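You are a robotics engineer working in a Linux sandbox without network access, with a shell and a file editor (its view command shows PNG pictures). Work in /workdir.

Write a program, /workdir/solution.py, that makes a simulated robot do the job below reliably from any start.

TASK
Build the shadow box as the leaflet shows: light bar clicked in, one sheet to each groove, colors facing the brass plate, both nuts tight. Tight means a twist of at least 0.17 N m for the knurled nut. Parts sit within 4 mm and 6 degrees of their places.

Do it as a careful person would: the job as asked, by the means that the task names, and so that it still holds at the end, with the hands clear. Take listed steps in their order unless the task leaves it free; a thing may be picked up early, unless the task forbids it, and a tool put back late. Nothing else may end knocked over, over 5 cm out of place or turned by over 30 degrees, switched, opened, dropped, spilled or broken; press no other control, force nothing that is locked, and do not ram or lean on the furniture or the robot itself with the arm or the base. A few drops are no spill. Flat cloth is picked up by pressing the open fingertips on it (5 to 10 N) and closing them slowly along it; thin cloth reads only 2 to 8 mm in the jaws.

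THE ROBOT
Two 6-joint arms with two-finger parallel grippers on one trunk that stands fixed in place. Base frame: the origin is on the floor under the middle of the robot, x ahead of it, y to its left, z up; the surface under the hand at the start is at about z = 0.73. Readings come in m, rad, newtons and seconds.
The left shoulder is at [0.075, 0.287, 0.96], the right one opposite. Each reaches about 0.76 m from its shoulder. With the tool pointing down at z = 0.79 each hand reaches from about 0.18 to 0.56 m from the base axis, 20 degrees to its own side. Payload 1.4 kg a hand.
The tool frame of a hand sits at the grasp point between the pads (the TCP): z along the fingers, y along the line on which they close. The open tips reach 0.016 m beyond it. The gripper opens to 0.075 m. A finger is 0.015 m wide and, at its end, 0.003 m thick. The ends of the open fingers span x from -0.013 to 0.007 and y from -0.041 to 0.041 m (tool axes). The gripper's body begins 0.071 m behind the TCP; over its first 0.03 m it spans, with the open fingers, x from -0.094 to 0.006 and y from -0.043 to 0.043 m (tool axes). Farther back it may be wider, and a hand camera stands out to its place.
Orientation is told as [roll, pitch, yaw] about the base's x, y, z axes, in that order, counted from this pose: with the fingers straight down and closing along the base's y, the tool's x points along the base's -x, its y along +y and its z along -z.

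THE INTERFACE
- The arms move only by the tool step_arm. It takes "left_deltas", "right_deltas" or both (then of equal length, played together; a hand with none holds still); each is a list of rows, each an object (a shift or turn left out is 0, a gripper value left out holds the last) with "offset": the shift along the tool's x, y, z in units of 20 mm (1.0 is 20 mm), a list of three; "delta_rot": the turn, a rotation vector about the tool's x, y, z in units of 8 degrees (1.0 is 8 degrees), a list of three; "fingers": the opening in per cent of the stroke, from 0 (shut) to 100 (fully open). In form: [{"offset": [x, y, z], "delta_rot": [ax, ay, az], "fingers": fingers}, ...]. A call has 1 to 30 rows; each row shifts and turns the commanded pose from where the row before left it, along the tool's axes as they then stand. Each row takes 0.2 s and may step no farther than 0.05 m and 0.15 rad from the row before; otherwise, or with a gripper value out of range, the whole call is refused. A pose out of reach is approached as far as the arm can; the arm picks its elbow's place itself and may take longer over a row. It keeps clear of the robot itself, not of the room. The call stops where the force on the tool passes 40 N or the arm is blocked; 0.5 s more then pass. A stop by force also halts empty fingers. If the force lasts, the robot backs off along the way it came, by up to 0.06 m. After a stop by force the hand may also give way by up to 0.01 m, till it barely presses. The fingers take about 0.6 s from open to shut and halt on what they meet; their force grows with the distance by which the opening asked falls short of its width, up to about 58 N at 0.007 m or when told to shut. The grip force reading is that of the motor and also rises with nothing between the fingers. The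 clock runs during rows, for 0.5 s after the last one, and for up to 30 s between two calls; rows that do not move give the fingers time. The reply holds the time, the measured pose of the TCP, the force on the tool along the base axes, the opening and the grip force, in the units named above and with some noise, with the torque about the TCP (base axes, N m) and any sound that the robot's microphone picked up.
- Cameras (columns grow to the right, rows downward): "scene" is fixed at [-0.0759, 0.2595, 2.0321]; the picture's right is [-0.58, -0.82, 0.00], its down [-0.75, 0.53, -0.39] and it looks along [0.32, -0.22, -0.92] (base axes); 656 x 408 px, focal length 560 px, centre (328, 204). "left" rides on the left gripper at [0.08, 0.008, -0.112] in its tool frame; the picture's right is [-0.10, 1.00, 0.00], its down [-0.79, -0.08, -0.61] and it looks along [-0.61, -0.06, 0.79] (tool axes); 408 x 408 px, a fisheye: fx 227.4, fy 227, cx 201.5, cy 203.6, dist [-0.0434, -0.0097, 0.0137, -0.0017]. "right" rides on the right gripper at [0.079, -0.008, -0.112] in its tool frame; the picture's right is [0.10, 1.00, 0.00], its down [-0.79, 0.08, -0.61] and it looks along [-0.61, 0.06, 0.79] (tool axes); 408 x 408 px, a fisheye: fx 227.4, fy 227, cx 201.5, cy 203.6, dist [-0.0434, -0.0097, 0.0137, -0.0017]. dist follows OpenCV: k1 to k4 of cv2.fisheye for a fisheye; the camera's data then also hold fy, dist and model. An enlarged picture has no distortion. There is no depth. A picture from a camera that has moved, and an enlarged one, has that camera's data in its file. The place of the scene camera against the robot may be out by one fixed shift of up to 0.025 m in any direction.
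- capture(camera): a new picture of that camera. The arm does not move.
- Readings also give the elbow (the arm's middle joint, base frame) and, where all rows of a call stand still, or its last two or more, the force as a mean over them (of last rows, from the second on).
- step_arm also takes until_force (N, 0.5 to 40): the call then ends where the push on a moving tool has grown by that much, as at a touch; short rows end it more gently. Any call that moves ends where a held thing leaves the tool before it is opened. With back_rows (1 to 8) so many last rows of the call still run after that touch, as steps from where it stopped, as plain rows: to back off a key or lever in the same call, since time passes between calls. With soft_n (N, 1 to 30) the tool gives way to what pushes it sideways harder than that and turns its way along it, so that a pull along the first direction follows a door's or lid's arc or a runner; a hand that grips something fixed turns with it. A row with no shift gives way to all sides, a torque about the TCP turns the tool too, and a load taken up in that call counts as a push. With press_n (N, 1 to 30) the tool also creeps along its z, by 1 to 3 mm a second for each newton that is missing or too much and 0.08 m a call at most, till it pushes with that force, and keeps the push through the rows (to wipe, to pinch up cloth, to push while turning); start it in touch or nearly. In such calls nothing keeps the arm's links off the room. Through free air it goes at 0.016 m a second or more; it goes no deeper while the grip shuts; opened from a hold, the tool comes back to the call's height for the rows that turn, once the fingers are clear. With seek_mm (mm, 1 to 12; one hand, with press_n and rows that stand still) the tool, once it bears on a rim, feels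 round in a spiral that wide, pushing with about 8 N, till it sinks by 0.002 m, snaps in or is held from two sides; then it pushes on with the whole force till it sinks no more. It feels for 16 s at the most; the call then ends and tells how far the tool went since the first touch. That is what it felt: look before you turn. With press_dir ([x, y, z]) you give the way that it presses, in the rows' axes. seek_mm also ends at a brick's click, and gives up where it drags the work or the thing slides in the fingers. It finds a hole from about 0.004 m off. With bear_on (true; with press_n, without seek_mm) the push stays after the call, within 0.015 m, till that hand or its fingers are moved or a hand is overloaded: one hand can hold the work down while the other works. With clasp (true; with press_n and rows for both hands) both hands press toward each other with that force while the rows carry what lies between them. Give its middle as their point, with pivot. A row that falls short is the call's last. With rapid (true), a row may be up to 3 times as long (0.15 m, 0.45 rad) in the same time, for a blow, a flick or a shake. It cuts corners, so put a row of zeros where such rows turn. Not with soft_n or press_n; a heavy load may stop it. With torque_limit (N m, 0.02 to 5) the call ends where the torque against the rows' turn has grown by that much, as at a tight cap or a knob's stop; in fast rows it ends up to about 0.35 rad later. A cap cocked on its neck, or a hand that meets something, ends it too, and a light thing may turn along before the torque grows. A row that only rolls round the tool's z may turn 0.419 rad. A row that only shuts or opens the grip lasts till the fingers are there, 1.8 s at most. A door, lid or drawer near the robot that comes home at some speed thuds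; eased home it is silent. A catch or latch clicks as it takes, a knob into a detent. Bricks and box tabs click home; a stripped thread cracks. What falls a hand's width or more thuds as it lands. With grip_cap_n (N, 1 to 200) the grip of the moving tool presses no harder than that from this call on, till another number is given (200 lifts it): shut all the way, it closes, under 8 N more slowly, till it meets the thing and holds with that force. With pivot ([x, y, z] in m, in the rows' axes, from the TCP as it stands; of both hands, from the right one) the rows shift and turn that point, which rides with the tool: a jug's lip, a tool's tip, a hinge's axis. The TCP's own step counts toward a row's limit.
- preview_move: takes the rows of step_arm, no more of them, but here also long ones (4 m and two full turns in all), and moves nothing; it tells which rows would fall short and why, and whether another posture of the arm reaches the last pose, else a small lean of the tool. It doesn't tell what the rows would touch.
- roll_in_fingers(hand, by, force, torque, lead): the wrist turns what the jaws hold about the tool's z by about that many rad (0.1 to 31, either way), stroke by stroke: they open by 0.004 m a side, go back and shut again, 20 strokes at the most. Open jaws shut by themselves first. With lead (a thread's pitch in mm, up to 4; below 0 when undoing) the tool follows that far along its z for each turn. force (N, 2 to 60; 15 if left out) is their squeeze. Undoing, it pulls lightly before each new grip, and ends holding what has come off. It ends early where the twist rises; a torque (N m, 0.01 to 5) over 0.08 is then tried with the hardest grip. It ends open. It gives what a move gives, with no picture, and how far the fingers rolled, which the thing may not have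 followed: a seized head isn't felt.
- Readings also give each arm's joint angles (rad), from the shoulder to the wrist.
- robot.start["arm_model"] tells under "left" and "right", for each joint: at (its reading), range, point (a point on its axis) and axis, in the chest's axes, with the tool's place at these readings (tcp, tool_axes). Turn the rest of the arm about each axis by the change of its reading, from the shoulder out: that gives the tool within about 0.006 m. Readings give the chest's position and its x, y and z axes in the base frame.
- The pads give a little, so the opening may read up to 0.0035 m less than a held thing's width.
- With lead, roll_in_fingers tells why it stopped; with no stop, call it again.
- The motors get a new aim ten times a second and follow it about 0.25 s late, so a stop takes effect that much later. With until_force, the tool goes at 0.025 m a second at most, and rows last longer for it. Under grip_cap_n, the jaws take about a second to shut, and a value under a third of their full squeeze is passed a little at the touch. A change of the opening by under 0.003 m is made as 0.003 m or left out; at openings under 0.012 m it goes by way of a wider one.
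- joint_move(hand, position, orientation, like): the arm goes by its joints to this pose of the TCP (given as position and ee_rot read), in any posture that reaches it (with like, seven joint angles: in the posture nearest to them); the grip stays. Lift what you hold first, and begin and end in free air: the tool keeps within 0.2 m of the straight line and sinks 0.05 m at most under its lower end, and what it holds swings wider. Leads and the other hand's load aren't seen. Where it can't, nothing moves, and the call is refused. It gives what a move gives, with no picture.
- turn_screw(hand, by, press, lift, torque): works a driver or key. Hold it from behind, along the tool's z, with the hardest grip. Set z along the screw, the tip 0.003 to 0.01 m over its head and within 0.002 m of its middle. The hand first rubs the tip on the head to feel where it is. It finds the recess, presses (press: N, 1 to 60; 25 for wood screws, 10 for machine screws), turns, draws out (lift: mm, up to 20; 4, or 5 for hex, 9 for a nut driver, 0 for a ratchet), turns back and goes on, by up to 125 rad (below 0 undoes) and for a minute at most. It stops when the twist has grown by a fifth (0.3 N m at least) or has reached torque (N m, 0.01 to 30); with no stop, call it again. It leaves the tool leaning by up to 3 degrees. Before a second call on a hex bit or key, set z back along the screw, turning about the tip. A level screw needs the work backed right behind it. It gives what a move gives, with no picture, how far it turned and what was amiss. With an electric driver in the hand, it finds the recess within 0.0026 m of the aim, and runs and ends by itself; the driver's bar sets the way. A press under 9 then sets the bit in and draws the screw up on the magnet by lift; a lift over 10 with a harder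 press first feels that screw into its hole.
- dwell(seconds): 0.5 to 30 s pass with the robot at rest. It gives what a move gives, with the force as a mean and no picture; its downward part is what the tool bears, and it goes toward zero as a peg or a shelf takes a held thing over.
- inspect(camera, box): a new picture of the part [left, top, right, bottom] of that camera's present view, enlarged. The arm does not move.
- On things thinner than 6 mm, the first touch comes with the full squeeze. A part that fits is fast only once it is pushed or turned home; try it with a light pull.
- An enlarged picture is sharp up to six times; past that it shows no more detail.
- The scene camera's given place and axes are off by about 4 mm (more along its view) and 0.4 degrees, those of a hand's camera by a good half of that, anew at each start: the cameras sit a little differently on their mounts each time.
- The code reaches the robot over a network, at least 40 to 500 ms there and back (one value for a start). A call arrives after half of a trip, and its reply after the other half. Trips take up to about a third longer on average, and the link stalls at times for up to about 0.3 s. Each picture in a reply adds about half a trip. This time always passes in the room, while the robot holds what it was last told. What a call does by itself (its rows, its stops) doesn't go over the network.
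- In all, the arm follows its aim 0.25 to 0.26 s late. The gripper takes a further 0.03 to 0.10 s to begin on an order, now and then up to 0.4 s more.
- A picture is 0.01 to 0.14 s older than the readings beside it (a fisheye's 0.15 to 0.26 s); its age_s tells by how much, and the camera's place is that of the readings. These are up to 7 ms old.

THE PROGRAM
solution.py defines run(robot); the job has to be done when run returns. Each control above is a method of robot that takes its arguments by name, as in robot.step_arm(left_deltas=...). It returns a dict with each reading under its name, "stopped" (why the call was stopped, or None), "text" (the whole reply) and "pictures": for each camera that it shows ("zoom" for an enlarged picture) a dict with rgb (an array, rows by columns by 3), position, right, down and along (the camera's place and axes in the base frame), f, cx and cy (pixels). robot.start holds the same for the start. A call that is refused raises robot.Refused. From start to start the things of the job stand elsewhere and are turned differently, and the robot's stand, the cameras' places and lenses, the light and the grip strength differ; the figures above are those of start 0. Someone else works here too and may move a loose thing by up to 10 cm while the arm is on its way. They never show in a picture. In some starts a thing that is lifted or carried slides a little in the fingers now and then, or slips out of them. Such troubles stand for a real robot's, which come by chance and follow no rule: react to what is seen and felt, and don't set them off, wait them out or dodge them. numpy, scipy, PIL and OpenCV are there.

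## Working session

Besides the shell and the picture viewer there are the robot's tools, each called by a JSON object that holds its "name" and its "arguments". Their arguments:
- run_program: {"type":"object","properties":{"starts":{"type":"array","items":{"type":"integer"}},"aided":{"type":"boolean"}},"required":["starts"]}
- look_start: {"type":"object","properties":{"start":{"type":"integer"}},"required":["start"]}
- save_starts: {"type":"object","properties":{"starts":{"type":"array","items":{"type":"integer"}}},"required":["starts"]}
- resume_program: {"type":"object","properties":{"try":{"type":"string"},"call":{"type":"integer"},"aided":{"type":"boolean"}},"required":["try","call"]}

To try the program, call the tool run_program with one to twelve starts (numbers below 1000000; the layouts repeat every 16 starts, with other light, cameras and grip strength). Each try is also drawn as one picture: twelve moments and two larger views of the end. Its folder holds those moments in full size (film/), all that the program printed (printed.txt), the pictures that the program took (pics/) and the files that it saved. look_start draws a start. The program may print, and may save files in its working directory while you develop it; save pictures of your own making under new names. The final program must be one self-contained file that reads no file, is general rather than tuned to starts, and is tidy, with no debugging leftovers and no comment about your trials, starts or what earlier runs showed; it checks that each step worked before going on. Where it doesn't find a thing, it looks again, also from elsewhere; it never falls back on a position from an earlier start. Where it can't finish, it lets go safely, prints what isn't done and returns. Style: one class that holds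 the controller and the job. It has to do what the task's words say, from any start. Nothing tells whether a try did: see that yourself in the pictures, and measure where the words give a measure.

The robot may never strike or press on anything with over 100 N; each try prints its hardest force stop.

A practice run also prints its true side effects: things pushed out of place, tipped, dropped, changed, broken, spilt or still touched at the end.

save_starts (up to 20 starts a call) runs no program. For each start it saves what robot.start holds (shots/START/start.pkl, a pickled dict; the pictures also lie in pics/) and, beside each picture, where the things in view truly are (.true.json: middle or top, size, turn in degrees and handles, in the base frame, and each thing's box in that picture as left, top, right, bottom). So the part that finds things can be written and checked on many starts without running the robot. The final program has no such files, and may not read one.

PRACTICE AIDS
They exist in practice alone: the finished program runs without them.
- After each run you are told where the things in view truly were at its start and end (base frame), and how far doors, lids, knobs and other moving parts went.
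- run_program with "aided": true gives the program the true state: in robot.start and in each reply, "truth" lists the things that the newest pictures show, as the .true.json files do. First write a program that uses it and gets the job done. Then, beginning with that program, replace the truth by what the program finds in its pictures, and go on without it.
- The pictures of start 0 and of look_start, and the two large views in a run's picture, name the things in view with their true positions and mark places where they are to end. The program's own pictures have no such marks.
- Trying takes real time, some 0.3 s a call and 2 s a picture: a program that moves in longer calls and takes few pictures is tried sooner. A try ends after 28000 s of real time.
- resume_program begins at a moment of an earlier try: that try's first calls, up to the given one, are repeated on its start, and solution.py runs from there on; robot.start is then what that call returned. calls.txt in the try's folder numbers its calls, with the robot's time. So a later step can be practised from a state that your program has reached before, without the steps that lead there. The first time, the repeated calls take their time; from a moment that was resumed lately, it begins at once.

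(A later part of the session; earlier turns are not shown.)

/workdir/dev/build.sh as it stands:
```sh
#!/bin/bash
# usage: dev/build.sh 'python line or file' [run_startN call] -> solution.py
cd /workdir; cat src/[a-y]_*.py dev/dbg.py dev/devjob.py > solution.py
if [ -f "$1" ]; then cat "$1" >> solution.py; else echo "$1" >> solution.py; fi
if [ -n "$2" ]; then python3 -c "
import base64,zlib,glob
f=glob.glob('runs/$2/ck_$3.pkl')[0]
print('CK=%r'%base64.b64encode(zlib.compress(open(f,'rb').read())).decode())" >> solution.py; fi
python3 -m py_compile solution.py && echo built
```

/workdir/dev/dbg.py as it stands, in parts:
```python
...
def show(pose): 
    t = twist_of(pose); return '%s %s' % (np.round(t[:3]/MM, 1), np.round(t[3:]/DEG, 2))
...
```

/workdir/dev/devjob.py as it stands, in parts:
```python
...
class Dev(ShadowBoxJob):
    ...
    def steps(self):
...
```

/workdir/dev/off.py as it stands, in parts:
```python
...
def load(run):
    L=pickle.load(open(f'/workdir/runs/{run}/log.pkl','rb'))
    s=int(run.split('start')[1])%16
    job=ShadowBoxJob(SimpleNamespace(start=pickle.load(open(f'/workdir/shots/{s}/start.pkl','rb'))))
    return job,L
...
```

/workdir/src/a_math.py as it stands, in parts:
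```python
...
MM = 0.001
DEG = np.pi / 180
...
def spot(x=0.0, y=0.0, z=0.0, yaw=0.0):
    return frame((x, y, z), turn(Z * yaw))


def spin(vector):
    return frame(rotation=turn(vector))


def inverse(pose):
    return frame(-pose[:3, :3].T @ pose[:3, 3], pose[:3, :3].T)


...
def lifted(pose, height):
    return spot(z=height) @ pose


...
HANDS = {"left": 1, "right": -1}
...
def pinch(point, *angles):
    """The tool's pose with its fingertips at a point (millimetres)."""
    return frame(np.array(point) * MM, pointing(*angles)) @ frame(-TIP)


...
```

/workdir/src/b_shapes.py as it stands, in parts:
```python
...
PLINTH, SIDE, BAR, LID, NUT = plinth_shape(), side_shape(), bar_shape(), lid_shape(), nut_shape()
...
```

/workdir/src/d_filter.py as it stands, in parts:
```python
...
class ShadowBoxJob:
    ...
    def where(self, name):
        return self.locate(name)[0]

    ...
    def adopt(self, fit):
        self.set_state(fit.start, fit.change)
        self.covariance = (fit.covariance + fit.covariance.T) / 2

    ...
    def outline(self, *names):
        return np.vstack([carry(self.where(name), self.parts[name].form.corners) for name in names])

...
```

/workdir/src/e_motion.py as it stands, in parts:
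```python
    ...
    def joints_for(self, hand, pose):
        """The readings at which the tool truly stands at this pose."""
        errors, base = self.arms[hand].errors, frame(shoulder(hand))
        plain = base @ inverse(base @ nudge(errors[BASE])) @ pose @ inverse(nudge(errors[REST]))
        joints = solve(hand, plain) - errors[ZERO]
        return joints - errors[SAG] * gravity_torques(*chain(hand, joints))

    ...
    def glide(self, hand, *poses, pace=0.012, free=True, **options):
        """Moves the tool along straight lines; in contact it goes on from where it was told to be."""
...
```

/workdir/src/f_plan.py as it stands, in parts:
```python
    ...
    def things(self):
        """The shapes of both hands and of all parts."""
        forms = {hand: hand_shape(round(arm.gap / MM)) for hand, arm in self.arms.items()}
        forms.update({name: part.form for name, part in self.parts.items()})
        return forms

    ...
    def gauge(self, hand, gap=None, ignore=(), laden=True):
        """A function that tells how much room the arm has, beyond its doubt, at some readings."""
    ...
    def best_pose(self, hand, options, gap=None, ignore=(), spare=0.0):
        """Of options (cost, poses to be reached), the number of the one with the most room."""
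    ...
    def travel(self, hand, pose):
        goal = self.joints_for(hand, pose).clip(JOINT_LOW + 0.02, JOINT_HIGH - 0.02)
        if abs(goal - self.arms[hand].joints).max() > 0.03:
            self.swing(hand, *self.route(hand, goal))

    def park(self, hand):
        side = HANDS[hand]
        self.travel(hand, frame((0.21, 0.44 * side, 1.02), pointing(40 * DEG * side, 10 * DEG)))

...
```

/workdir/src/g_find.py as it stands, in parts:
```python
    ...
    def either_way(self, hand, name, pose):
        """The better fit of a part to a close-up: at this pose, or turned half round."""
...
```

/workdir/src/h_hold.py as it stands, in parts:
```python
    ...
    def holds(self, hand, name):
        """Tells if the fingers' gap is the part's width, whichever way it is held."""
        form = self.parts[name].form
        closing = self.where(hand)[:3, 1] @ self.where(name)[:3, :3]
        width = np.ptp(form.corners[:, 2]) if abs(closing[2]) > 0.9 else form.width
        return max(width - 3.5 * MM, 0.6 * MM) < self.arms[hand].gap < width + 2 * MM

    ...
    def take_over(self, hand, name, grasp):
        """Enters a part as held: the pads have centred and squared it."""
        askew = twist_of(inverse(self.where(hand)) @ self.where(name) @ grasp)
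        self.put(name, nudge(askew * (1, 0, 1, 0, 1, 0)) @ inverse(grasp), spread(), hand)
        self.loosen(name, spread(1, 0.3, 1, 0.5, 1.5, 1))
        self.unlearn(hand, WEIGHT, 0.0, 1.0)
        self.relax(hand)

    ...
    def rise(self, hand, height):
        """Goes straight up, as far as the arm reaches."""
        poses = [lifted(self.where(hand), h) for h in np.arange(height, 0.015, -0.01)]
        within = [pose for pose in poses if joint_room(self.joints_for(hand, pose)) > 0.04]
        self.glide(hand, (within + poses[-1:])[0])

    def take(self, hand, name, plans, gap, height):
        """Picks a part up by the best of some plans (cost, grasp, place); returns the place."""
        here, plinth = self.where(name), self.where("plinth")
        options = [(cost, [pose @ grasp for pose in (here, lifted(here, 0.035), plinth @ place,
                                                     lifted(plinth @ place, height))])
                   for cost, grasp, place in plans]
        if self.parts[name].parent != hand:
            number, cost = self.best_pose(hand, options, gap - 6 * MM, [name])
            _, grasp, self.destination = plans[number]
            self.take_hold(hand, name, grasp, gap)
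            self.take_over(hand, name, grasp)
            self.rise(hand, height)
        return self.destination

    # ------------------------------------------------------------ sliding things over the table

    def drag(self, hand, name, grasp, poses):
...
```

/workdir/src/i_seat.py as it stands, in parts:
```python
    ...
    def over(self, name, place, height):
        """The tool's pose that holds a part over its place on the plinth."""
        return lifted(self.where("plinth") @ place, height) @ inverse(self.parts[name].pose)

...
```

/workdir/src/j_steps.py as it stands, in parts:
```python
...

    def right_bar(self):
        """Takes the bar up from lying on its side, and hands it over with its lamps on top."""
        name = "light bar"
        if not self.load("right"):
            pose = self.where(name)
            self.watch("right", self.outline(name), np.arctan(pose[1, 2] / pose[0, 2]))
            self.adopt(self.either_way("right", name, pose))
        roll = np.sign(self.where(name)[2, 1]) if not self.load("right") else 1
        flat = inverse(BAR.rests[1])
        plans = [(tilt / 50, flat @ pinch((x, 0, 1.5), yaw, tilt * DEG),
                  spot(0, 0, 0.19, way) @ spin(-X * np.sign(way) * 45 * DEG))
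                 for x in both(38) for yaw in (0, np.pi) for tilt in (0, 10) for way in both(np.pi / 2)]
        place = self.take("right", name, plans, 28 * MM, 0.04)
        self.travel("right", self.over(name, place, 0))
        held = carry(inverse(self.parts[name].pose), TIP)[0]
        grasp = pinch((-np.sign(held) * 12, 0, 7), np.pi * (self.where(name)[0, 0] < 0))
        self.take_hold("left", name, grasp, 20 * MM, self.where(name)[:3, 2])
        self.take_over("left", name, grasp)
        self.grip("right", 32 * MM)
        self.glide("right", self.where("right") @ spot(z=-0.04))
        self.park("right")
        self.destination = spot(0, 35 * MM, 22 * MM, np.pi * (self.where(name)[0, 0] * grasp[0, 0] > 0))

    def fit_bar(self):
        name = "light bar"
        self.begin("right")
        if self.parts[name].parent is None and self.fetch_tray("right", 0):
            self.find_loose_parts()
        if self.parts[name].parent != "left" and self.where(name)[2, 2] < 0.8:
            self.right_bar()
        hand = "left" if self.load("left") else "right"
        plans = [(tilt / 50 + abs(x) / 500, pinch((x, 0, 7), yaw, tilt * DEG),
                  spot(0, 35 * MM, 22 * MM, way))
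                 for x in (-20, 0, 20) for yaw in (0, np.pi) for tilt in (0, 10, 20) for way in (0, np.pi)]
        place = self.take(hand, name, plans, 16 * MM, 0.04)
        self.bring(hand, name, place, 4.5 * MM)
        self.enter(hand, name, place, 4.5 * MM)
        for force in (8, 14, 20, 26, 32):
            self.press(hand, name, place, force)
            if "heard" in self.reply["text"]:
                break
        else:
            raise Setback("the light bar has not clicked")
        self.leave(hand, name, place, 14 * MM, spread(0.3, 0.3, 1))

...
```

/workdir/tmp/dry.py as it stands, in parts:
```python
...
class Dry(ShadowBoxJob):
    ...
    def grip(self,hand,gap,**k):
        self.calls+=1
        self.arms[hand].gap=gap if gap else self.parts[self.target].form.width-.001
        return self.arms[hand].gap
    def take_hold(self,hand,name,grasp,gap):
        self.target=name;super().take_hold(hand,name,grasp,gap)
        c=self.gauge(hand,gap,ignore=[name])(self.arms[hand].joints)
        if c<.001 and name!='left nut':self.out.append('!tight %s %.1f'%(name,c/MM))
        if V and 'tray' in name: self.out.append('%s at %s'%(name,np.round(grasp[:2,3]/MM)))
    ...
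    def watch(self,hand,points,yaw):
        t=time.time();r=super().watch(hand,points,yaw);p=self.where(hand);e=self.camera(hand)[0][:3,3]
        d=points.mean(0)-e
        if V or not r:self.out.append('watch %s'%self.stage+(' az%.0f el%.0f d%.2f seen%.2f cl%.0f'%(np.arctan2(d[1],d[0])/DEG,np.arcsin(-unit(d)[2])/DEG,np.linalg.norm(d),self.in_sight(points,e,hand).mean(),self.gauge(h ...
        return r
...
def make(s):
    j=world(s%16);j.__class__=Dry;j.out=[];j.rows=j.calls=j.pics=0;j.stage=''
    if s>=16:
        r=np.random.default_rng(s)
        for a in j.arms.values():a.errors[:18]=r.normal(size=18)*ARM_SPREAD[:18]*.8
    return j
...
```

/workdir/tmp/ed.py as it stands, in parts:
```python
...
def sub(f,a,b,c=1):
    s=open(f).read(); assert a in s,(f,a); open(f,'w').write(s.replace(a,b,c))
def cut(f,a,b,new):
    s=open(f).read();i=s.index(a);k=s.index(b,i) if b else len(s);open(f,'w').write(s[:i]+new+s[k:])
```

```bash
cd /workdir && cat dev/dbg.py dev/devjob.py; cat tmp/dry.py tmp/rb.py tmp/s.sh tmp/l.sh tmp/w.py tmp/ed.py tmp/feas.py
```

```text
np.set_printoptions(precision=2, suppress=True, linewidth=200)
def overlay(job, picture, fit=None, names=None, sc=2):
    im = cv2.resize(picture['rgb'][..., ::-1], None, fx=sc, fy=sc, interpolation=cv2.INTER_CUBIC)
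    if fit is not None and hasattr(fit, 'marks'): m = fit.marks; hits = m.hits
    else:
        m = job.marks_on(picture, names); job.lay(picture, m); hits = np.ones(len(m.own))
    for p, h in zip(m.pixels, hits):
        cv2.circle(im, (int(p[0]*sc*16-8), int(p[1]*sc*16-8)), 7*sc, (0, 255, 0) if h > .4 else (0, 0, 255), -1, cv2.LINE_AA, 4)
    return im
def sheet(ims, name, n=4):
    ims = list(ims); ims += [ims[0]*0]*(-len(ims) % n)
    cv2.imwrite(name, np.vstack([np.hstack(ims[i:i+n]) for i in range(0, len(ims), n)]))
def show(pose): 
    t = twist_of(pose); return '%s %s' % (np.round(t[:3]/MM, 1), np.round(t[3:]/DEG, 2))
def true_poses(truth):
    T = {}
    for t in truth:
        n = {'shadow box plinth': 'plinth', 'paper-cut tray': 'paper tray', 'woodwork tray': 'wood tray', 'grooved side': 'side', 'knurled nut': 'nut', 'shadow box lid': 'lid'}.get(t['name'], t['name'].replace(' paper-cut', ''))
        if 'foot_top_z' in t: T.setdefault(n, []).append(spot(*t['centre'][:2], t['foot_top_z'][0], t['yaw']*DEG))
    return T
def form_of(n):
    return PAPER_TRAY if n == 'paper tray' else WOOD_TRAY if n == 'wood tray' else dict(plinth=PLINTH, side=SIDE, nut=NUT, lid=LID, bar=BAR).get(n.split()[-1], SHEET)
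def seed_truth(job, truth):
    T = true_poses(truth)
    for n in ['plinth', 'paper tray', 'wood tray', 'lid', 'light bar']: job.put(n, T[n][0], spread(1, 1, .2, yaw=.5), form=form_of(n))
    for n, p in zip(('left side', 'right side'), sorted(T['side'], key=lambda p: p[0, 3])): job.put(n, inverse(job.where('paper tray')) @ p, spread(1, 1, .2, .2, .5, .5), 'paper tray', SIDE)
    for n, p in zip(('right nut', 'left nut'), T['nut']): job.put(n, p, spread(1, 1, .2), form=NUT)
    for h in HANDS:
        for n in RACKED[h]: job.put(n, inverse(job.where(TRAYS[h])) @ T[n][0], spread(1, 2, .3, 2, .1, .5), TRAYS[h], SHEET)
    job.middle = np.mean([job.where(t)[:3, 3] for t in TRAYS.values()], axis=0); x, y, _ = job.middle
    job.furniture["leaflet"] = [(x + 0.225, y - 0.3, 0), (x + 0.5, y + 0.3, 1.0)]; del job.furniture["unseen things"]

import pickle, time, traceback, base64, zlib, re
LOG = open('log.txt', 'w'); REC = open('rec.pkl', 'wb')
def say(*a): print(*a, file=LOG, flush=True)
class Counted:
    def __init__(self, robot, n=0): self.r = robot; self.n = n; self.start = robot.start; self.Refused = robot.Refused; self.t = 0; self.truth = []; self.known = {}; self.watch(robot.start)
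    def watch(self, r):
        if not r.get('truth'): return
        self.truth = r['truth']; T = {}
        for t in r['truth']: T.setdefault(t['name'], []).append(np.r_[np.array(t['centre']) / MM, t.get('yaw', 0)])
        for n, ps in T.items():
            old = self.known.setdefault(n, [])
            for p in ps:
                if not any(np.linalg.norm((p - q)[:3]) < 6 for q in old[-3:] if len(ps) > 1 or 'nut' in n or 'side' in n or q is old[-1]):
                    if old: say('   truth#%d %s %s' % (self.n, n, np.round(p).astype(int)))
                    old.append(p)
    def __getattr__(self, name):
        f = getattr(self.r, name)
        def call(**k):
            self.n += 1
            r = f(**k); self.t = r.get('t', self.t)
            extra = [l for l in r['text'].split('\n') if l.strip() and not re.match(r'(t:|left_|right_|chest|left joints|right joints|picture|camera)', l)]
            if name not in ('inspect', 'capture') and extra: say('   #%d %s: %s' % (self.n, name, ' | '.join(extra)[:600]))
            self.watch(r)
            return r
        return call
class Dev(ShadowBoxJob):
    done = 0; aims = None; tag = 'start'; shots = 0
    def __init__(self, robot, ck=None):
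        if ck is None: super().__init__(Counted(robot)); return
        d = pickle.loads(zlib.decompress(base64.b64decode(ck)))
        self.robot = Counted(robot, d.pop('calls')); self.__dict__.update(d); self.shots = 0
        for n, p in self.parts.items(): p.form = form_of(n)
        self.note(robot.start) if 'left_position' in robot.start else None
    def check(self, tag):
        d = {k: v for k, v in self.__dict__.items() if k not in ('robot', 'parts', 'reply', 'lenses')}
        d['parts'] = {n: SimpleNamespace(**{**vars(p), 'form': None}) for n, p in self.parts.items()}
        d['lenses'] = {n: dict(l, rgb=np.zeros(l['rgb'].shape[:2], bool)) for n, l in self.lenses.items()}
        d['calls'] = self.robot.n
        pickle.dump(d, open('ck_%d.pkl' % self.robot.n, 'wb')); say('== %s: checkpoint %d t=%.0f cpu=%.0f' % (tag, self.robot.n, self.robot.t, time.process_time()))
    def steps(self):
        def wrapped(title, step):
            def f():
                self.tag = title.split(' the ')[-1]; self.aims = None
                try: step()
                except Setback as e: say('!! %s: %s @%s' % (self.tag, e, '>'.join(l.name for l in traceback.extract_tb(e.__traceback__)[1:]))); self.peek(); raise
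                self.done += 1; self.peek(); self.check(title)
            return f
        return [(t, wrapped(t, s)) for t, s in super().steps()][self.done:STOP]
    def peek(self):
        if PEEK:
            self.robot.capture(camera='scene'); T = true_poses(self.robot.truth); out = []
            for n in self.parts:
                ps = T.get(n) or T.get(n.split()[-1])
                if ps:
                    d = min((p - self.where(n) for p in ps), key=lambda d: np.linalg.norm(d[:3, 3]))[:3, 3] / MM
                    if np.linalg.norm(d) > 14: out.append('%s %s' % (n, np.round(d)))
            if out: say('   ?? model off:', *out)
    def recover(self, lost):
        self.check('before recovery %s' % (lost,)); self.aims = None
        try: super().recover(lost)
        except Setback as e: say('!! recovery: %s' % e); raise
    def develop(self, hand, picture):
        self.shots += 1
        pickle.dump(dict(number=self.shots - 1, cam=hand, pic=dict(picture, rgb=cv2.imencode('.png', picture['rgb'])[1]), tag=self.tag, r={k: v for k, v in self.reply.items() if k not in ('pictures', 'text', 'truth')}, truth=self.robot.truth, call=self.robot.n, state=self.snapshot()), REC); REC.flush()
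        return dict(super().develop(hand, picture), number=self.shots - 1)
    def match(self, picture, names):
        f = super().match(picture, names); f.number = picture['number']; f.names = names; self.tried.append(f)
        pickle.dump(dict(fit=picture['number'], names=names, q=f.quality, px=f.marks.pixels if f.count else None, hits=f.marks.hits if f.count else None), REC)
        return f
    tried = []
    def pick_out(self, hand, name, *a):
        Dev.tried = []; r = super().pick_out(hand, name, *a); p = self.where(name)
        say(' pick[%d] %s %s %s' % (self.shots - 1, hand, name, 'at %s %.0f' % (np.round(p[:3, 3] / MM), heading(p) / DEG) if r else 'NONE'), ' '.join('%.2f' % f.quality for f in self.tried)); return r
    def see(self, picture, *names, **k):
        h = picture['hand']; before = {n: inverse(self.where(h)) @ self.where(n) for n in names[:2]}; Dev.tried = []
        r = super().see(picture, *names, **k); f = max(self.tried, key=lambda f: f.quality)
        say(' see[%d] %s q%s n%d s%.1f%s' % (picture['number'], h, '/'.join('%.2f' % f.quality for f in self.tried), f.count, f.surprise, '' if r else ' FAIL'),
            '; '.join('%s %s' % (n, show(inverse(before[n]) @ inverse(self.where(h)) @ self.where(n))) for n in before), ' '.join('%.2f/%d' % (f.marks.hits[f.marks.part == k].sum() / max(1, (f.marks.part == k).sum()), (f.marks.part == k).sum()) for k in range(len(names))) if f.count and len(names) > 1 else '')
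        if self.aims and r: say('      rel', show(inverse(self.where('plinth') @ self.aims[1]) @ self.where(self.aims[0])))
        return r
    def bring(self, hand, name, place, *a): self.aims = name, place; super().bring(hand, name, place, *a)
    def off_place(self, name, place): say('   off', name, show(inverse(self.where('plinth') @ place) @ self.where(name))); return super().off_place(name, place)
    def sort_sheets(self, hand):
        super().sort_sheets(hand); say(' sorted', [(n, round(self.parts[n].pose[1, 3] / MM)) for n in RACKED[hand]])
    def watch(self, hand, *a):
        r = super().watch(hand, *a); say(' watch', hand, r); return r
    def grip(self, hand, gap, **k):
        g = super().grip(hand, gap, **k); say(' grip %s %.1f -> %.1f (%.0f N)' % (hand, gap / MM, g / MM, self.reply[hand + '_grip_force'])); return g
    def play(self, hand, path, *a, **k):
        try: super().play(hand, path, *a, **k)
        finally:
            arm = self.arms[hand]
            say(' move#%d %s rows %d at %s lag %s F %s Tz %.2f gap %.1f' % (self.robot.n, hand, len(path), np.round(self.where(hand)[:3, 3] / MM).astype(int), np.round(self.err(hand, self.true_tool(hand, arm.wish)[0]), 1), arm.force, self.reply[hand + '_torque'][2], arm.gap / MM))
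    def snapshot(self):
        return dict(mount={h: a.mount for h, a in self.arms.items()}, cov=self.covariance.astype(np.float32), errors={h: a.errors.copy() for h, a in self.arms.items()},
            parts={n: (p.index, p.pose.copy(), p.parent) for n, p in self.parts.items()}, furniture=self.furniture)
    def err(self, hand, pose):
        a = self.where(hand); return np.r_[(a[:3, 3] - pose[:3, 3]) / MM, twist_of(a @ inverse(pose))[3:] / DEG]
def P(p, yaw=0, tilt=0, lean=0): return frame(p, pointing(yaw * DEG, tilt * DEG, lean * DEG))
CK = None; STOP = None; PEEK = True
def body(j): j.run()
def run(robot):
    j = Dev(robot, CK)
    try: body(j)
    except Exception: tb = traceback.format_exc().split('\n'); say('!! ERROR', ' '.join([l.split()[-1] for l in tb if 'File' in l] + tb[-2:])); print(tb[-2]); j.check('fail')
    REC.flush(); say('end t=%.0f' % j.robot.t)
import sys;sys.path.insert(0,'tmp')
from feas import *
import traceback
class Dry(ShadowBoxJob):
    def play(self,hand,path,free=True,**k):
        a=self.arms[hand];room=min(map(joint_room,path[1:] or path)) if isinstance(path,list) else min(map(joint_room,path))
        if room<.02: self.out.append('!room %s %s %.0f j%d'%(self.stage,hand,room/DEG,1+np.argmin(np.min([np.minimum(q-JOINT_LOW,JOINT_HIGH-q) for q in path],0))))
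        self.rows+=len(path);self.calls+=1
        a.joints=a.wish=np.clip(path[-1],JOINT_LOW,JOINT_HIGH);self.reply=dict(text='heard: snap')
    def grip(self,hand,gap,**k):
        self.calls+=1
        self.arms[hand].gap=gap if gap else self.parts[self.target].form.width-.001
        return self.arms[hand].gap
    def take_hold(self,hand,name,grasp,gap):
        self.target=name;super().take_hold(hand,name,grasp,gap)
        c=self.gauge(hand,gap,ignore=[name])(self.arms[hand].joints)
        if c<.001 and name!='left nut':self.out.append('!tight %s %.1f'%(name,c/MM))
        if V and 'tray' in name: self.out.append('%s at %s'%(name,np.round(grasp[:2,3]/MM)))
    def let_go(self,hand,name,place,gap,*a):
        c=self.gauge(hand,gap,laden=False)(self.arms[hand].joints)
        if c<.000 and name!='left nut':self.out.append('!tight release %s %.1f'%(name,c/MM))
        super().let_go(hand,name,place,gap,*a)
    def stroke(self,hand,name,yaws):
        self.target=name;super().stroke(hand,name,yaws);self.parts[name].pose=lifted(self.parts[name].pose,-.005)
        if (yaws[0]-yaws[-1])/DEG<130:self.out.append('sweep %.0f'%((yaws[0]-yaws[-1])/DEG))
        return 0
    def look(self,*a,**k): self.pics+=1;return True
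    def survey(self):
        for n in ('lid','light bar',*NUTS.values()): self.attach(n,'wood tray',spread())
    def find_loose_parts(self): pass
    def start_nut(self,hand):
        if self.parts[NUTS[hand]].parent=='wood tray': self.attach(NUTS[hand],None,spread())
        super().start_nut(hand)
    def sort_sheets(self,hand): self.watch(hand, np.vstack([carry(self.where(name), SHEET_BORDER) for name in RACKED[hand]]), 0)
    def watch(self,hand,points,yaw):
        t=time.time();r=super().watch(hand,points,yaw);p=self.where(hand);e=self.camera(hand)[0][:3,3]
        d=points.mean(0)-e
        if V or not r:self.out.append('watch %s'%self.stage+(' az%.0f el%.0f d%.2f seen%.2f cl%.0f'%(np.arctan2(d[1],d[0])/DEG,np.arcsin(-unit(d)[2])/DEG,np.linalg.norm(d),self.in_sight(points,e,hand).mean(),self.gauge(hand)(self.arms[hand].joints)/MM) if r else ' none'))
        return r
V='-v' in sys.argv
def make(s):
    j=world(s%16);j.__class__=Dry;j.out=[];j.rows=j.calls=j.pics=0;j.stage=''
    if s>=16:
        r=np.random.default_rng(s)
        for a in j.arms.values():a.errors[:18]=r.normal(size=18)*ARM_SPREAD[:18]*.8
    return j
if __name__=='__main__':
  for s in [int(a) for a in sys.argv[1:] if a[0]!='-']:
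    j=make(s);t=time.time()
    for title,f in j.steps():
        j.stage=title.split(' the ')[-1]
        try:f()
        except Setback as e:
            j.out.append('FAIL %s: %s @%s'%(j.stage,e,[l.name for l in traceback.extract_tb(e.__traceback__)][1:-1]));break
    print('%d: rows %d %.0fs'%(s,j.rows,time.time()-t),*dict.fromkeys(j.out),sep=' | ',flush=True)
import sys;sys.path.insert(0,'tmp')
from dry import *
# feasibility of the hand-over of a lying bar
for s in (9,12,7):
  j=make(s);x,y,_=j.middle;j.put('plinth',spot(max(.28,x-.135),y-np.clip(y,-.02,.02),TABLE,-np.pi/2),spread())
  for way in (np.pi/2,-np.pi/2):
    for roll in (45,-45):
      place=j.where('plinth')@spot(0,0,.19,way)@spin(X*roll*DEG)
      if place[1,2]<0: continue
      print(s,'way',way,'roll',roll,'lamps',place[:3,2])
      flat=inverse(BAR.rests[1])
      for k,(rest) in enumerate([flat,spin(Z*np.pi)@flat]):
        for yaw in (0,np.pi):
          g=place@rest@pinch((0,0,1.5),yaw);print('   right',k,round(yaw),'dir',g[:3,2],'room %.0f'%(joint_room(j.joints_for('right',g))/DEG))
      for yaw in (0,np.pi): g=place@pinch((0,0,7),yaw);print('   left',round(yaw),'room %.0f'%(joint_room(j.joints_for('left',g))/DEG))
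#!/bin/bash
# s.sh RUN [pattern]: summary of a batch
for d in $(ls -dv /workdir/runs/$1_start*); do echo "--${d##*start}: $(grep '^==' $d/log.txt | grep -v recovery | tail -1 | cut -c4-) $(tail -1 $d/log.txt | cut -c1-12)"; grep -E "${2:-^!!|FAIL|NONE|step_arm: [^h]|thud|\?\?}" $d/log.txt | sed 's/  */ /g; s/; the commanded pose is now the measured one//; s/\[ /[/g' | cut -c1-${W:-130} | uniq | head -${N:-8}; done
#!/bin/bash
# l.sh RUN_START [grep pattern] : short log
cut -c1-${W:-200} /workdir/runs/${1/_/_start}/log.txt | sed 's/  */ /g; s/\[ /[/g; s/ \]/]/g' | grep -E "${2:-.}"
import sys,cv2,numpy as np;sys.path.insert(0,'/workdir/tmp')
from rec import *
# w.py ncols scale run:sel,sel ... [raw] : pictures with the best fit's marks
n=int(sys.argv[1]);S=int(408*float(sys.argv[2]));ims=[]
for a in sys.argv[3:]:
  if a=='raw': continue
  run,ws=a.split('=');L=records(run.replace('_','_start'));sel=[]
  for w in ws.split(','):
    if w[0].isdigit() or w[0]=='-':
        a=w.split(':');sel+=[i%len(L) for i in range(int(a[0]),int(a[-1])+1)]
    else: sel+=[i for i,l in enumerate(L) if l['tag']==w]
  for i in sel:
    im=pic(L[i])['rgb'][...,::-1];k=S/max(im.shape[:2])
    im=cv2.resize((255*(im/255.)**.8).astype(np.uint8),None,fx=k,fy=k,interpolation=cv2.INTER_CUBIC)
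    for f in sorted(L[i].get('fits',[]),key=lambda f:f['q'])[-1:] if 'raw' not in sys.argv else []:
        if f['px'] is not None:
            for p,h in zip(f['px'],f['hits']): cv2.circle(im,(int(p[0]*k*16-8),int(p[1]*k*16-8)),12,(0,255,0) if h>.4 else (0,0,255),-1,cv2.LINE_AA,4)
    im=np.pad(im,((0,S-im.shape[0]),(0,S-im.shape[1]),(0,0)));cv2.putText(im,f"{run[4:]}:{i} {L[i]['cam'][0]} {L[i]['tag']}",(4,16),0,.5,(255,0,255),1);ims.append(im)
ims+=[ims[0]*0]*(-len(ims)%n)
cv2.imwrite('/workdir/tmp/m.png',np.vstack([np.hstack(ims[i:i+n]) for i in range(0,len(ims),n)]))
import os;os.chdir('/workdir')
def sub(f,a,b,c=1):
    s=open(f).read(); assert a in s,(f,a); open(f,'w').write(s.replace(a,b,c))
def cut(f,a,b,new):
    s=open(f).read();i=s.index(a);k=s.index(b,i) if b else len(s);open(f,'w').write(s[:i]+new+s[k:])
import sys;sys.path.insert(0,'dev')
from off import *
def truth(s):
    th={}
    for c in ['scene','left','right']:
        for t in json.load(open(f'/workdir/shots/{s}/pics/000_{c}.true.json'))['things']: th[(t['name'],tuple(t['centre']))]=t
    return list(th.values())
def world(s):
    j=ShadowBoxJob(SimpleNamespace(start=pickle.load(open(f'/workdir/shots/{s}/start.pkl','rb'))))
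    seed_truth(j,truth(s))
    for h,sd in HANDS.items(): j.arms[h].joints=solve(h,frame((0.21, 0.44 * sd, 1.02), pointing(40 * DEG * sd, 10 * DEG)))
    return j
def pin(tip,yaw,tilt,lean=0): return frame(np.array(tip)*MM,pointing(yaw*DEG,tilt*DEG,lean*DEG))@frame(-TIP)
def rep(j,hand,name,params,stations,gap,pref=lambda p:0,ign=()):
    opts=[(pref(p),[s@pin(*p) for s in stations]) for p in params]
    t=time.time();k,c=j.best_pose(hand,opts,gap,ignore=[name,*ign]);cl=j.gauge(hand,gap,[name,*ign])
    qs=[j.joints_for(hand,p) for p in opts[k][1]]
    return '%s %s c%.2f room %s cl %s'%(name,params[k],c,[round(joint_room(q)/DEG) for q in qs],[round(cl(q)/MM) for q in qs])
if __name__=='__main__':
  for s in map(int,sys.argv[1:]):
    j=world(s);tx=(j.where('paper tray')[0,3]+j.where('wood tray')[0,3])/2;my=(j.where('paper tray')[1,3]+j.where('wood tray')[1,3])/2
    PL=spot(max(.27,tx-.11),my,TABLE,-np.pi/2);j.put('plinth',PL,spread());print('---',s,PL[:2,3])
    j.put('side0',PL@spot(-.07825,0,.008),spread());j.put('side1',PL@spot(.07825,0,.008,np.pi),spread())
    for k,n in enumerate('back moon fir squirrel cat rabbit front'.split()):
        hand='right' if n in('back','front') else 'left'
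        G=PL@spot(0,(3-k)*.014,.0255);W=j.where(n)
        params=[((x,0,100),0 if hand=='right' else 180,t,l) for x in(-30,-15,0,15,30) for t in(0,10,15,20,25,30,35,40) for l in (0,)]
        params=[(a,180 if hand=='right' else 0,c,d) for a,b,c,d in params]
        print(rep(j,hand,n,params,[W,lifted(W,.03),lifted(G,.122),G],.007,lambda p:abs(p[0][0])*.002))
        j.put(n,G,spread())
```

```bash
cd /workdir && python3 - <<'E'
exec(open('tmp/ed.py').read())
cut('src/j_steps.py','    def right_bar','    def fit_bar','''    def right_bar(self):
        """Takes the bar up from lying on its side, and hands it over with its lamps on top."""
        name = "light bar"
        if not self.load("right"):
            pose = self.where(name)
            self.watch("right", self.outline(name), np.arctan(pose[1, 2] / pose[0, 2]))
            self.adopt(self.either_way("right", name, pose))
        plans = [(tilt / 50, inverse(BAR.rests[1]) @ pinch((x, 0, 1.5), np.pi, tilt * DEG),
                  spot(0, 0, 0.19, -np.pi / 2) @ spin(X * 45 * DEG))
                 for x in both(36) for tilt in (0, 10)]
        self.travel("right", self.over(name, self.take("right", name, plans, 28 * MM, 0.04), 0))
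        grasp = pinch((-10 * np.sign(inverse(self.parts[name].pose)[0, 3]), 0, 7), np.pi)
        self.take_hold("left", name, grasp, 20 * MM, self.where(name)[:3, 2])
        self.take_over("left", name, grasp)
        self.grip("right", 32 * MM)
        self.glide("right", self.where("right") @ spot(z=-0.04))
        self.park("right")

''')
cut('src/h_hold.py','    def take(self','    # ------------------------------------------------------------ sliding','''    def take(self, hand, name, plans, gap, height):
        """Picks a part up by the best of some plans (cost, grasp, place); returns the place."""
        here, plinth, held = self.where(name), self.where("plinth"), name in self.load(hand)
        if held:
            plans = [(0, inverse(self.parts[name].pose), place) for _, _, place in plans]
        options = [(cost, [pose @ grasp for pose in (here, lifted(here, 0.035), plinth @ place,
                                                     lifted(plinth @ place, height))][2 * held:])
                   for cost, grasp, place in plans]
        _, grasp, place = plans[self.best_pose(hand, options, gap - 6 * MM, [name])[0]]
        if not held:
            self.take_hold(hand, name, grasp, gap)
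            self.take_over(hand, name, grasp)
            self.rise(hand, height)
        return place

''')
sub('dev/dbg.py',"T.setdefault(n, []).append(spot(*t['centre'][:2], t['foot_top_z'][0], t['yaw']*DEG))","T.setdefault(n, []).append(spot(*t['centre'][:2], t['foot_top_z'][0], t['yaw']*DEG) @ (BAR.rests[1] if n == 'light bar' and t.get('tilt', 0) > 45 else np.eye(4)))")
sub('tmp/dry.py','def take_hold(self,hand,name,grasp,gap):\n        self.target=name;super().take_hold(hand,name,grasp,gap)','def either_way(self,*a): pass\n    def adopt(self,*a): pass\n    def holds(self,*a): return True\n    def take_hold(self,hand,name,grasp,gap,*a):\n        self.target=name;super().take_hold(hand,name,grasp,gap,*a)')
E
python3 - <<'E'
import json
for s in (9,):
  for t in json.load(open(f'/workdir/shots/{s}/pics/000_scene.true.json'))['things']:
    if 'bar' in t['name'] or 'nut' in t['name'] or 'lid' in t['name'] or 'wood' in t['name']: print({k:v for k,v in t.items() if k!='box'})
E
cat dev/off.py | head -20; python3 tmp/dry.py 9 & python3 tmp/dry.py 4; wait
```

```text
{'name': 'shadow box lid', 'centre': [0.222, -0.287, 0.753], 'size': [0.224, 0.124, 0.036], 'yaw': -90.0, 'tilt': 0, 'foot_top_z': [0.735, 0.771]}
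{'name': 'light bar', 'centre': [0.315, -0.265, 0.739], 'size': [0.12, 0.009, 0.019], 'yaw': 87.0, 'tilt': 90, 'foot_top_z': [0.735, 0.744]}
{'name': 'knurled nut', 'centre': [0.431, -0.402, 0.742], 'size': [0.023, 0.023, 0.014], 'yaw': -17.0, 'tilt': 0, 'foot_top_z': [0.735, 0.749]}
{'name': 'knurled nut', 'centre': [0.328, -0.389, 0.742], 'size': [0.023, 0.023, 0.014], 'yaw': 90.0, 'tilt': 0, 'foot_top_z': [0.735, 0.749]}
{'name': 'woodwork tray', 'centre': [0.305, -0.288, 0.742], 'size': [0.26, 0.32, 0.025], 'yaw': -90.0, 'tilt': 0, 'foot_top_z': [0.73, 0.755]}
import pickle,json,time,glob,sys
exec(''.join(open(f).read() for f in sorted(glob.glob('/workdir/src/[a-y]_*.py'))+['/workdir/dev/dbg.py']))
def forms(n):
    if n=="scene": return None
    if n=='plinth': return PLINTH
    if 'side' in n: return SIDE
    if 'nut' in n: return NUT
    if n=='lid': return LID
    if n.endswith('bar'): return BAR
    if n=='paper tray': return PAPER_TRAY
    if n=='wood tray': return WOOD_TRAY
    return SHEET
def load(run):
    L=pickle.load(open(f'/workdir/runs/{run}/log.pkl','rb'))
    s=int(run.split('start')[1])%16
    job=ShadowBoxJob(SimpleNamespace(start=pickle.load(open(f'/workdir/shots/{s}/start.pkl','rb'))))
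    return job,L
def restore(job,l):
    job.note(l['r']);s=l['state'];job.covariance=s['cov'].copy()
    for h,a in job.arms.items():
9: rows 333 21s | !tight light bar 0.3 | !tight light bar -17.0 | !tight release light bar -6.3 | FAIL right side: the left arm finds no free way @['fit_side', 'take_side', 'take', 'take_hold', 'take_hold', 'travel']
4: rows 2946 71s | !tight light bar 0.4
```

```bash
cd /workdir && cat > tmp/t2.py <<'E'
import sys;sys.path.insert(0,'tmp')
from dry import *
j=make(9);S=j.steps()
for t,f in S[:3]:
    j.stage=t;f();print(t,j.out,[ (h,np.round(j.joints_for(h,j.where(h))/DEG)) for h in HANDS])
print(show(j.where('light bar')),show(j.parts['light bar'].pose),show(j.where('left')),show(j.where('plinth')))
print(j.gauge('left')(j.arms['left'].joints))
for n in j.things(): print(n,round(j.gauge('left',ignore=[n])(j.arms['left'].joints)/MM),end='; ')
E
python3 tmp/t2.py
```

```text
find the parts [] [('left', array([-43., -13., 106.,  77.,  90.,  -3.])), ('right', array([-43., -13., 106.,  77.,  90.,  -3.]))]
turn the plinth [] [('left', array([ 50.,  42.,  88.,  50.,  90., -40.])), ('right', array([-43., -13., 106.,  77.,  90.,  -3.]))]
click in the light bar ['!tight light bar 0.3', '!tight light bar -17.0', '!tight release light bar -6.3'] [('left', array([ 54.,  44.,  82.,  54.,  90., -36.])), ('right', array([-43., -13., 106.,  77.,  90.,  -3.]))]
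[315.  -0. 752.] [ 0.  0. 90.] [ 0. 35. 22.] [  0.   0. 180.] [315. -10. 815.] [127.28 127.28   0.  ] [280.  -0. 730.] [  0.   0. -90.]
-0.006053016094366096
left -6; right -6; plinth 28; paper tray -6; wood tray -6; lid -6; light bar -6; left side -6; right side -6; right nut -6; left nut -6; moon -6; fir -6; squirrel -6; cat -6; rabbit -6; back board -6; front pane -6; 
```

```bash
cd /workdir && python3 - <<'E'
exec(open('tmp/ed.py').read())
sub('src/j_steps.py','''        plans = [(tilt / 50, inverse(BAR.rests[1]) @ pinch((x, 0, 1.5), np.pi, tilt * DEG),''','''        plans = [(tilt / 50 + x / 100, inverse(BAR.rests[1]) @ pinch((x, 0, 1.5), np.pi, tilt * DEG),''')
sub('src/j_steps.py','for x in both(36) for tilt','for x in (-30, 50) for tilt')
sub('src/j_steps.py','pinch((-10 * np.sign(inverse(self.parts[name].pose)[0, 3]), 0, 7), np.pi)','pinch((14, 0, 7), np.pi)')
E
python3 tmp/dry.py 9; dev/build.sh ''
```

```text
9: rows 2920 58s | !tight light bar 0.3 | !tight light bar -17.4
built
```

{"name": "run_program", "arguments": {"starts": [9], "aided": true}}

```text
start 9: the program ran to its end; ended at 711 s after 340 calls; force stops 0; side effects: shadow moon is still touched; picture: runs/027_start9/film.png
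truly, at the start (base frame, m): shadow box plinth middle [0.303, 0.01, 0.813], turned -6.0 degrees; grooved side middle [0.235, 0.195, 0.801], turned -90.0 degrees; grooved side middle [0.385, 0.195, 0.801], turned -90.0 degrees; rabbit paper-cut middle [0.312, 0.328, 0.791], turned -90.0 degrees; cat paper-cut middle [0.436, 0.328, 0.791], turned -90.0 degrees; squirrel paper-cut middle [0.188, 0.328, 0.791], turned -90.0 degrees; fir paper-cut middle [0.374, 0.328, 0.791], turned -90.0 degrees; moon paper-cut middle [0.249, 0.328, 0.791], turned -90.0 degrees; front pane middle [0.385, -0.288, 0.791], turned -90.0 degrees; back board middle [0.435, -0.289, 0.791], turned -90.0 degrees; shadow box lid middle [0.222, -0.287, 0.753], turned -90.0 degrees; light bar middle [0.315, -0.265, 0.739], turned 87.0 degrees; knurled nut middle [0.431, -0.402, 0.742], turned -17.0 degrees; knurled nut middle [0.328, -0.389, 0.742], turned 90.0 degrees; woodwork tray middle [0.305, -0.288, 0.742], turned -90.0 degrees; paper-cut tray middle [0.31, 0.29, 0.742], turned -90.0 degrees
truly, at the end (base frame, m): shadow box plinth middle [0.336, -0.04, 0.813], turned -85.0 degrees; grooved side middle [0.329, 0.037, 0.805], turned -85.0 degrees; grooved side middle [0.343, -0.118, 0.805], turned 95.0 degrees; rabbit paper-cut middle [0.337, 0.326, 0.791], turned -89.0 degrees; cat paper-cut middle [0.461, 0.329, 0.791], turned -89.0 degrees; squirrel paper-cut middle [0.214, 0.323, 0.791], turned -89.0 degrees; fir paper-cut middle [0.397, 0.327, 0.791], turned -89.0 degrees; moon paper-cut middle [0.3, 0.003, 0.981], turned -88.0 degrees; front pane middle [0.385, -0.288, 0.791], turned -90.0 degrees; back board middle [0.378, -0.037, 0.813], turned -85.0 degrees; shadow box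 lid middle [0.222, -0.287, 0.753], turned -90.0 degrees; light bar middle [0.371, -0.037, 0.762], turned 95.0 degrees; knurled nut middle [0.431, -0.402, 0.742], turned -17.0 degrees; knurled nut middle [0.328, -0.389, 0.742], turned 90.0 degrees; shadow box leaflet middle [0.595, 0.046, 0.863], turned -95.0 degrees; paper-cut tray middle [0.336, 0.288, 0.742], turned -89.0 degrees
Setback: the moon is not in its place.
Setback: the moon is not seen over its place.
Setback: the right arm finds no free way.
Setback: the right arm finds no free way.
Setback: the right arm finds no free way.
Not done: slide in the moon, slide in the fir, slide in the squirrel, slide in the cat, slide in the rabbit, slide in the front pane, put on the lid, start the right nut, run down the right nut, start the left nut, tighten the left nut, tighten the right nut, check the left nut, put the trays back.
```

```bash
cd /workdir; N=30 tmp/s.sh 027; tmp/l.sh 027_9 '^==|pick|sorted|truth#' | cut -c1-120 | head -70
```

```text
--9: slide in the back board: checkpoint 283 t=540 cpu=34 end t=698
 ?? model off: plinth [-12. 10. -0.] light bar [-25. 8. 0.] moon [52. -12. -0.] fir [116. -8. -0.] squirrel [-132. -4. -0.] cat [5
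 ?? model off: light bar [-23. 6. 0.] moon [55. -4. 0.] fir [118. -3. 0.] squirrel [-130. -1. 0.] cat [56. 0. 0.] rabbit [-130. 2.
 ?? model off: moon [55. -3. -0.] fir [118. -2. -0.] squirrel [-130. -0. -0.] cat [56. 1. -0.] rabbit [-130. 3. -0.] back board [4
 ?? model off: moon [55. 0. 0.] fir [118. 0. 0.] squirrel [-130. 0. 0.] cat [56. 1. 0.] rabbit [-130. 1. 0.] back board [47. 7. 0.
 ?? model off: moon [55. 1. 0.] fir [118. 1. 0.] squirrel [-130. 1. 0.] cat [56. 1. 0.] rabbit [-130. 1. 0.] back board [46. 7. 0.
!! moon: the moon is not in its place @fit_sheet>leave>confirm
 see[98] right q0.31/0.31/0.33 n746 s1.7 FAIL moon [-0. 0. 0.] [0. -0. 0.]; plinth [0. 0. 0.] [-0. -0. 0.] 0.87/216 0.12/49 0.13/3
 see[99] left q0.25/0.25/0.30 n665 s2.9 FAIL moon [-0. 0. -0.] [-0. -0. -0.]; plinth [0. 0. 0.] [-0. -0. 0.] 0.94/140 0.10/180 0.0
!! moon: the moon is not seen over its place @fit_sheet>bring>bring>sight_load>sight
 ?? model off: plinth [56. -40. -0.] light bar [56. -39. -1.] left side [52. -41. 1.] right side [60. -40. 1.] back board [56. -39
 #325 step_arm: right hand out of reach, approached as far as the arm can: row 22 (row 22: the arm would meet the other arm; short
!! moon: the right arm finds no free way @fit_sheet>begin>park>travel>route
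 #335 step_arm: right hand out of reach, approached as far as the arm can: row 5 (row 5: the arm would meet the other arm; short b
!! moon: the right arm finds no free way @fit_sheet>begin>park>travel>route
 #338 step_arm: the right forearm leant on something, up to 9 N
 #339 step_arm: right hand out of reach, approached as far as the arm can: row 1 (row 1: the arm would meet the robot's body; shor
!! moon: the right arm finds no free way @fit_sheet>begin>park>travel>route
 truth#0 grooved side [385 195 801 -90]
 truth#0 knurled nut [328 -389 742 90]
 pick[3] left plinth at [315. 16. 730.] -10 0.80 0.73
 pick[12] left paper tray at [318. 294. 730.] -94 0.61 0.38 0.37 0.24 0.55 0.36 0.24 0.17 0.36 0.24 0.38 0.38 0.25 0.13 
 pick[15] right plinth at [312. 4. 730.] -8 0.44 0.39 0.78 0.72
 pick[17] right wood tray at [312. -297. 730.] -91 0.70 0.59
 pick[19] right lid at [229. -294. 735.] -90 0.70 0.71
 pick[22] right light bar at [331. -272. 739.] -93 0.26 0.26 0.90 0.90
 pick[24] right right nut at [336. -396. 735.] 100 0.82 0.82
 pick[26] right left nut at [438. -408. 735.] 128 0.74 0.73
== find the parts: checkpoint 46 t=69 cpu=9
 truth#55 shadow box plinth [323 7 813 -74]
 truth#56 shadow box plinth [285 3 813 -88]
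 truth#57 shadow box plinth [272 5 813 -88]
== turn the plinth: checkpoint 62 t=107 cpu=10
 truth#75 light bar [314 -264 778 87]
 truth#76 light bar [273 11 921 -177]
 truth#88 light bar [306 7 781 92]
 truth#90 light bar [308 5 771 92]
 truth#94 light bar [307 7 763 92]
== click in the light bar: checkpoint 104 t=199 cpu=16
 truth#113 grooved side [386 195 847 -90]
 truth#114 grooved side [271 4 837 -177]
 truth#115 grooved side [235 195 801 -90]
 truth#116 grooved side [272 6 827 -178]
 truth#130 grooved side [273 6 868 -178]
 truth#131 grooved side [273 -75 838 92]
 truth#132 grooved side [235 195 801 -90]
 truth#136 grooved side [277 -73 830 91]
 truth#139 grooved side [274 -73 822 92]
 truth#174 grooved side [275 -73 806 92]
 truth#175 grooved side [235 195 801 -90]
== set in the right side: checkpoint 184 t=353 cpu=23
 truth#194 grooved side [237 194 849 -90]
 truth#195 grooved side [269 81 837 -88]
 truth#195 grooved side [275 -73 805 92]
 truth#201 grooved side [269 83 830 -88]
 truth#205 grooved side [270 82 823 -88]
 truth#208 grooved side [269 84 806 -88]
 truth#208 grooved side [275 -73 805 92]
== set in the left side: checkpoint 218 t=421 cpu=28
 truth#226 rabbit paper-cut [329 326 791 -89]
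 truth#226 cat paper-cut [453 329 791 -89]
 truth#226 squirrel paper-cut [206 324 791 -89]
 truth#226 fir paper-cut [391 327 791 -89]
 truth#226 moon paper-cut [267 325 791 -89]
 truth#226 paper-cut tray [327 288 742 -89]
 truth#227 rabbit paper-cut [337 326 791 -89]
 truth#227 cat paper-cut [461 329 791 -89]
 truth#227 squirrel paper-cut [214 323 791 -89]
 truth#227 fir paper-cut [399 327 791 -89]
 truth#227 moon paper-cut [275 324 791 -89]
 truth#227 paper-cut tray [336 288 742 -89]
 sorted [('moon', -62), ('fir', 62), ('squirrel', -124), ('cat', 124), ('rabbit', 0)]
 sorted [('back board', 128), ('front pane', 78)]
== tell the sheets apart: checkpoint 244 t=464 cpu=31
 truth#253 back board [435 -289 910 -91]
 truth#254 back board [315 6 942 -88]
 truth#259 back board [314 6 932 -88]
 truth#263 back board [314 13 924 -88]
 truth#269 back board [312 11 932 -88]
 truth#273 back board [315 6 923 -88]
 truth#274 back board [315 6 815 -88]
== slide in the back board: checkpoint 283 t=540 cpu=34
 truth#293 moon paper-cut [273 324 913 -89]
 truth#294 moon paper-cut [300 9 940 -88]
 truth#299 moon paper-cut [301 5 934 -88]
 truth#303 moon paper-cut [300 6 921 -88]
 truth#304 moon paper-cut [300 6 817 -88]
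== before recovery (): checkpoint 307 t=593 cpu=37
```

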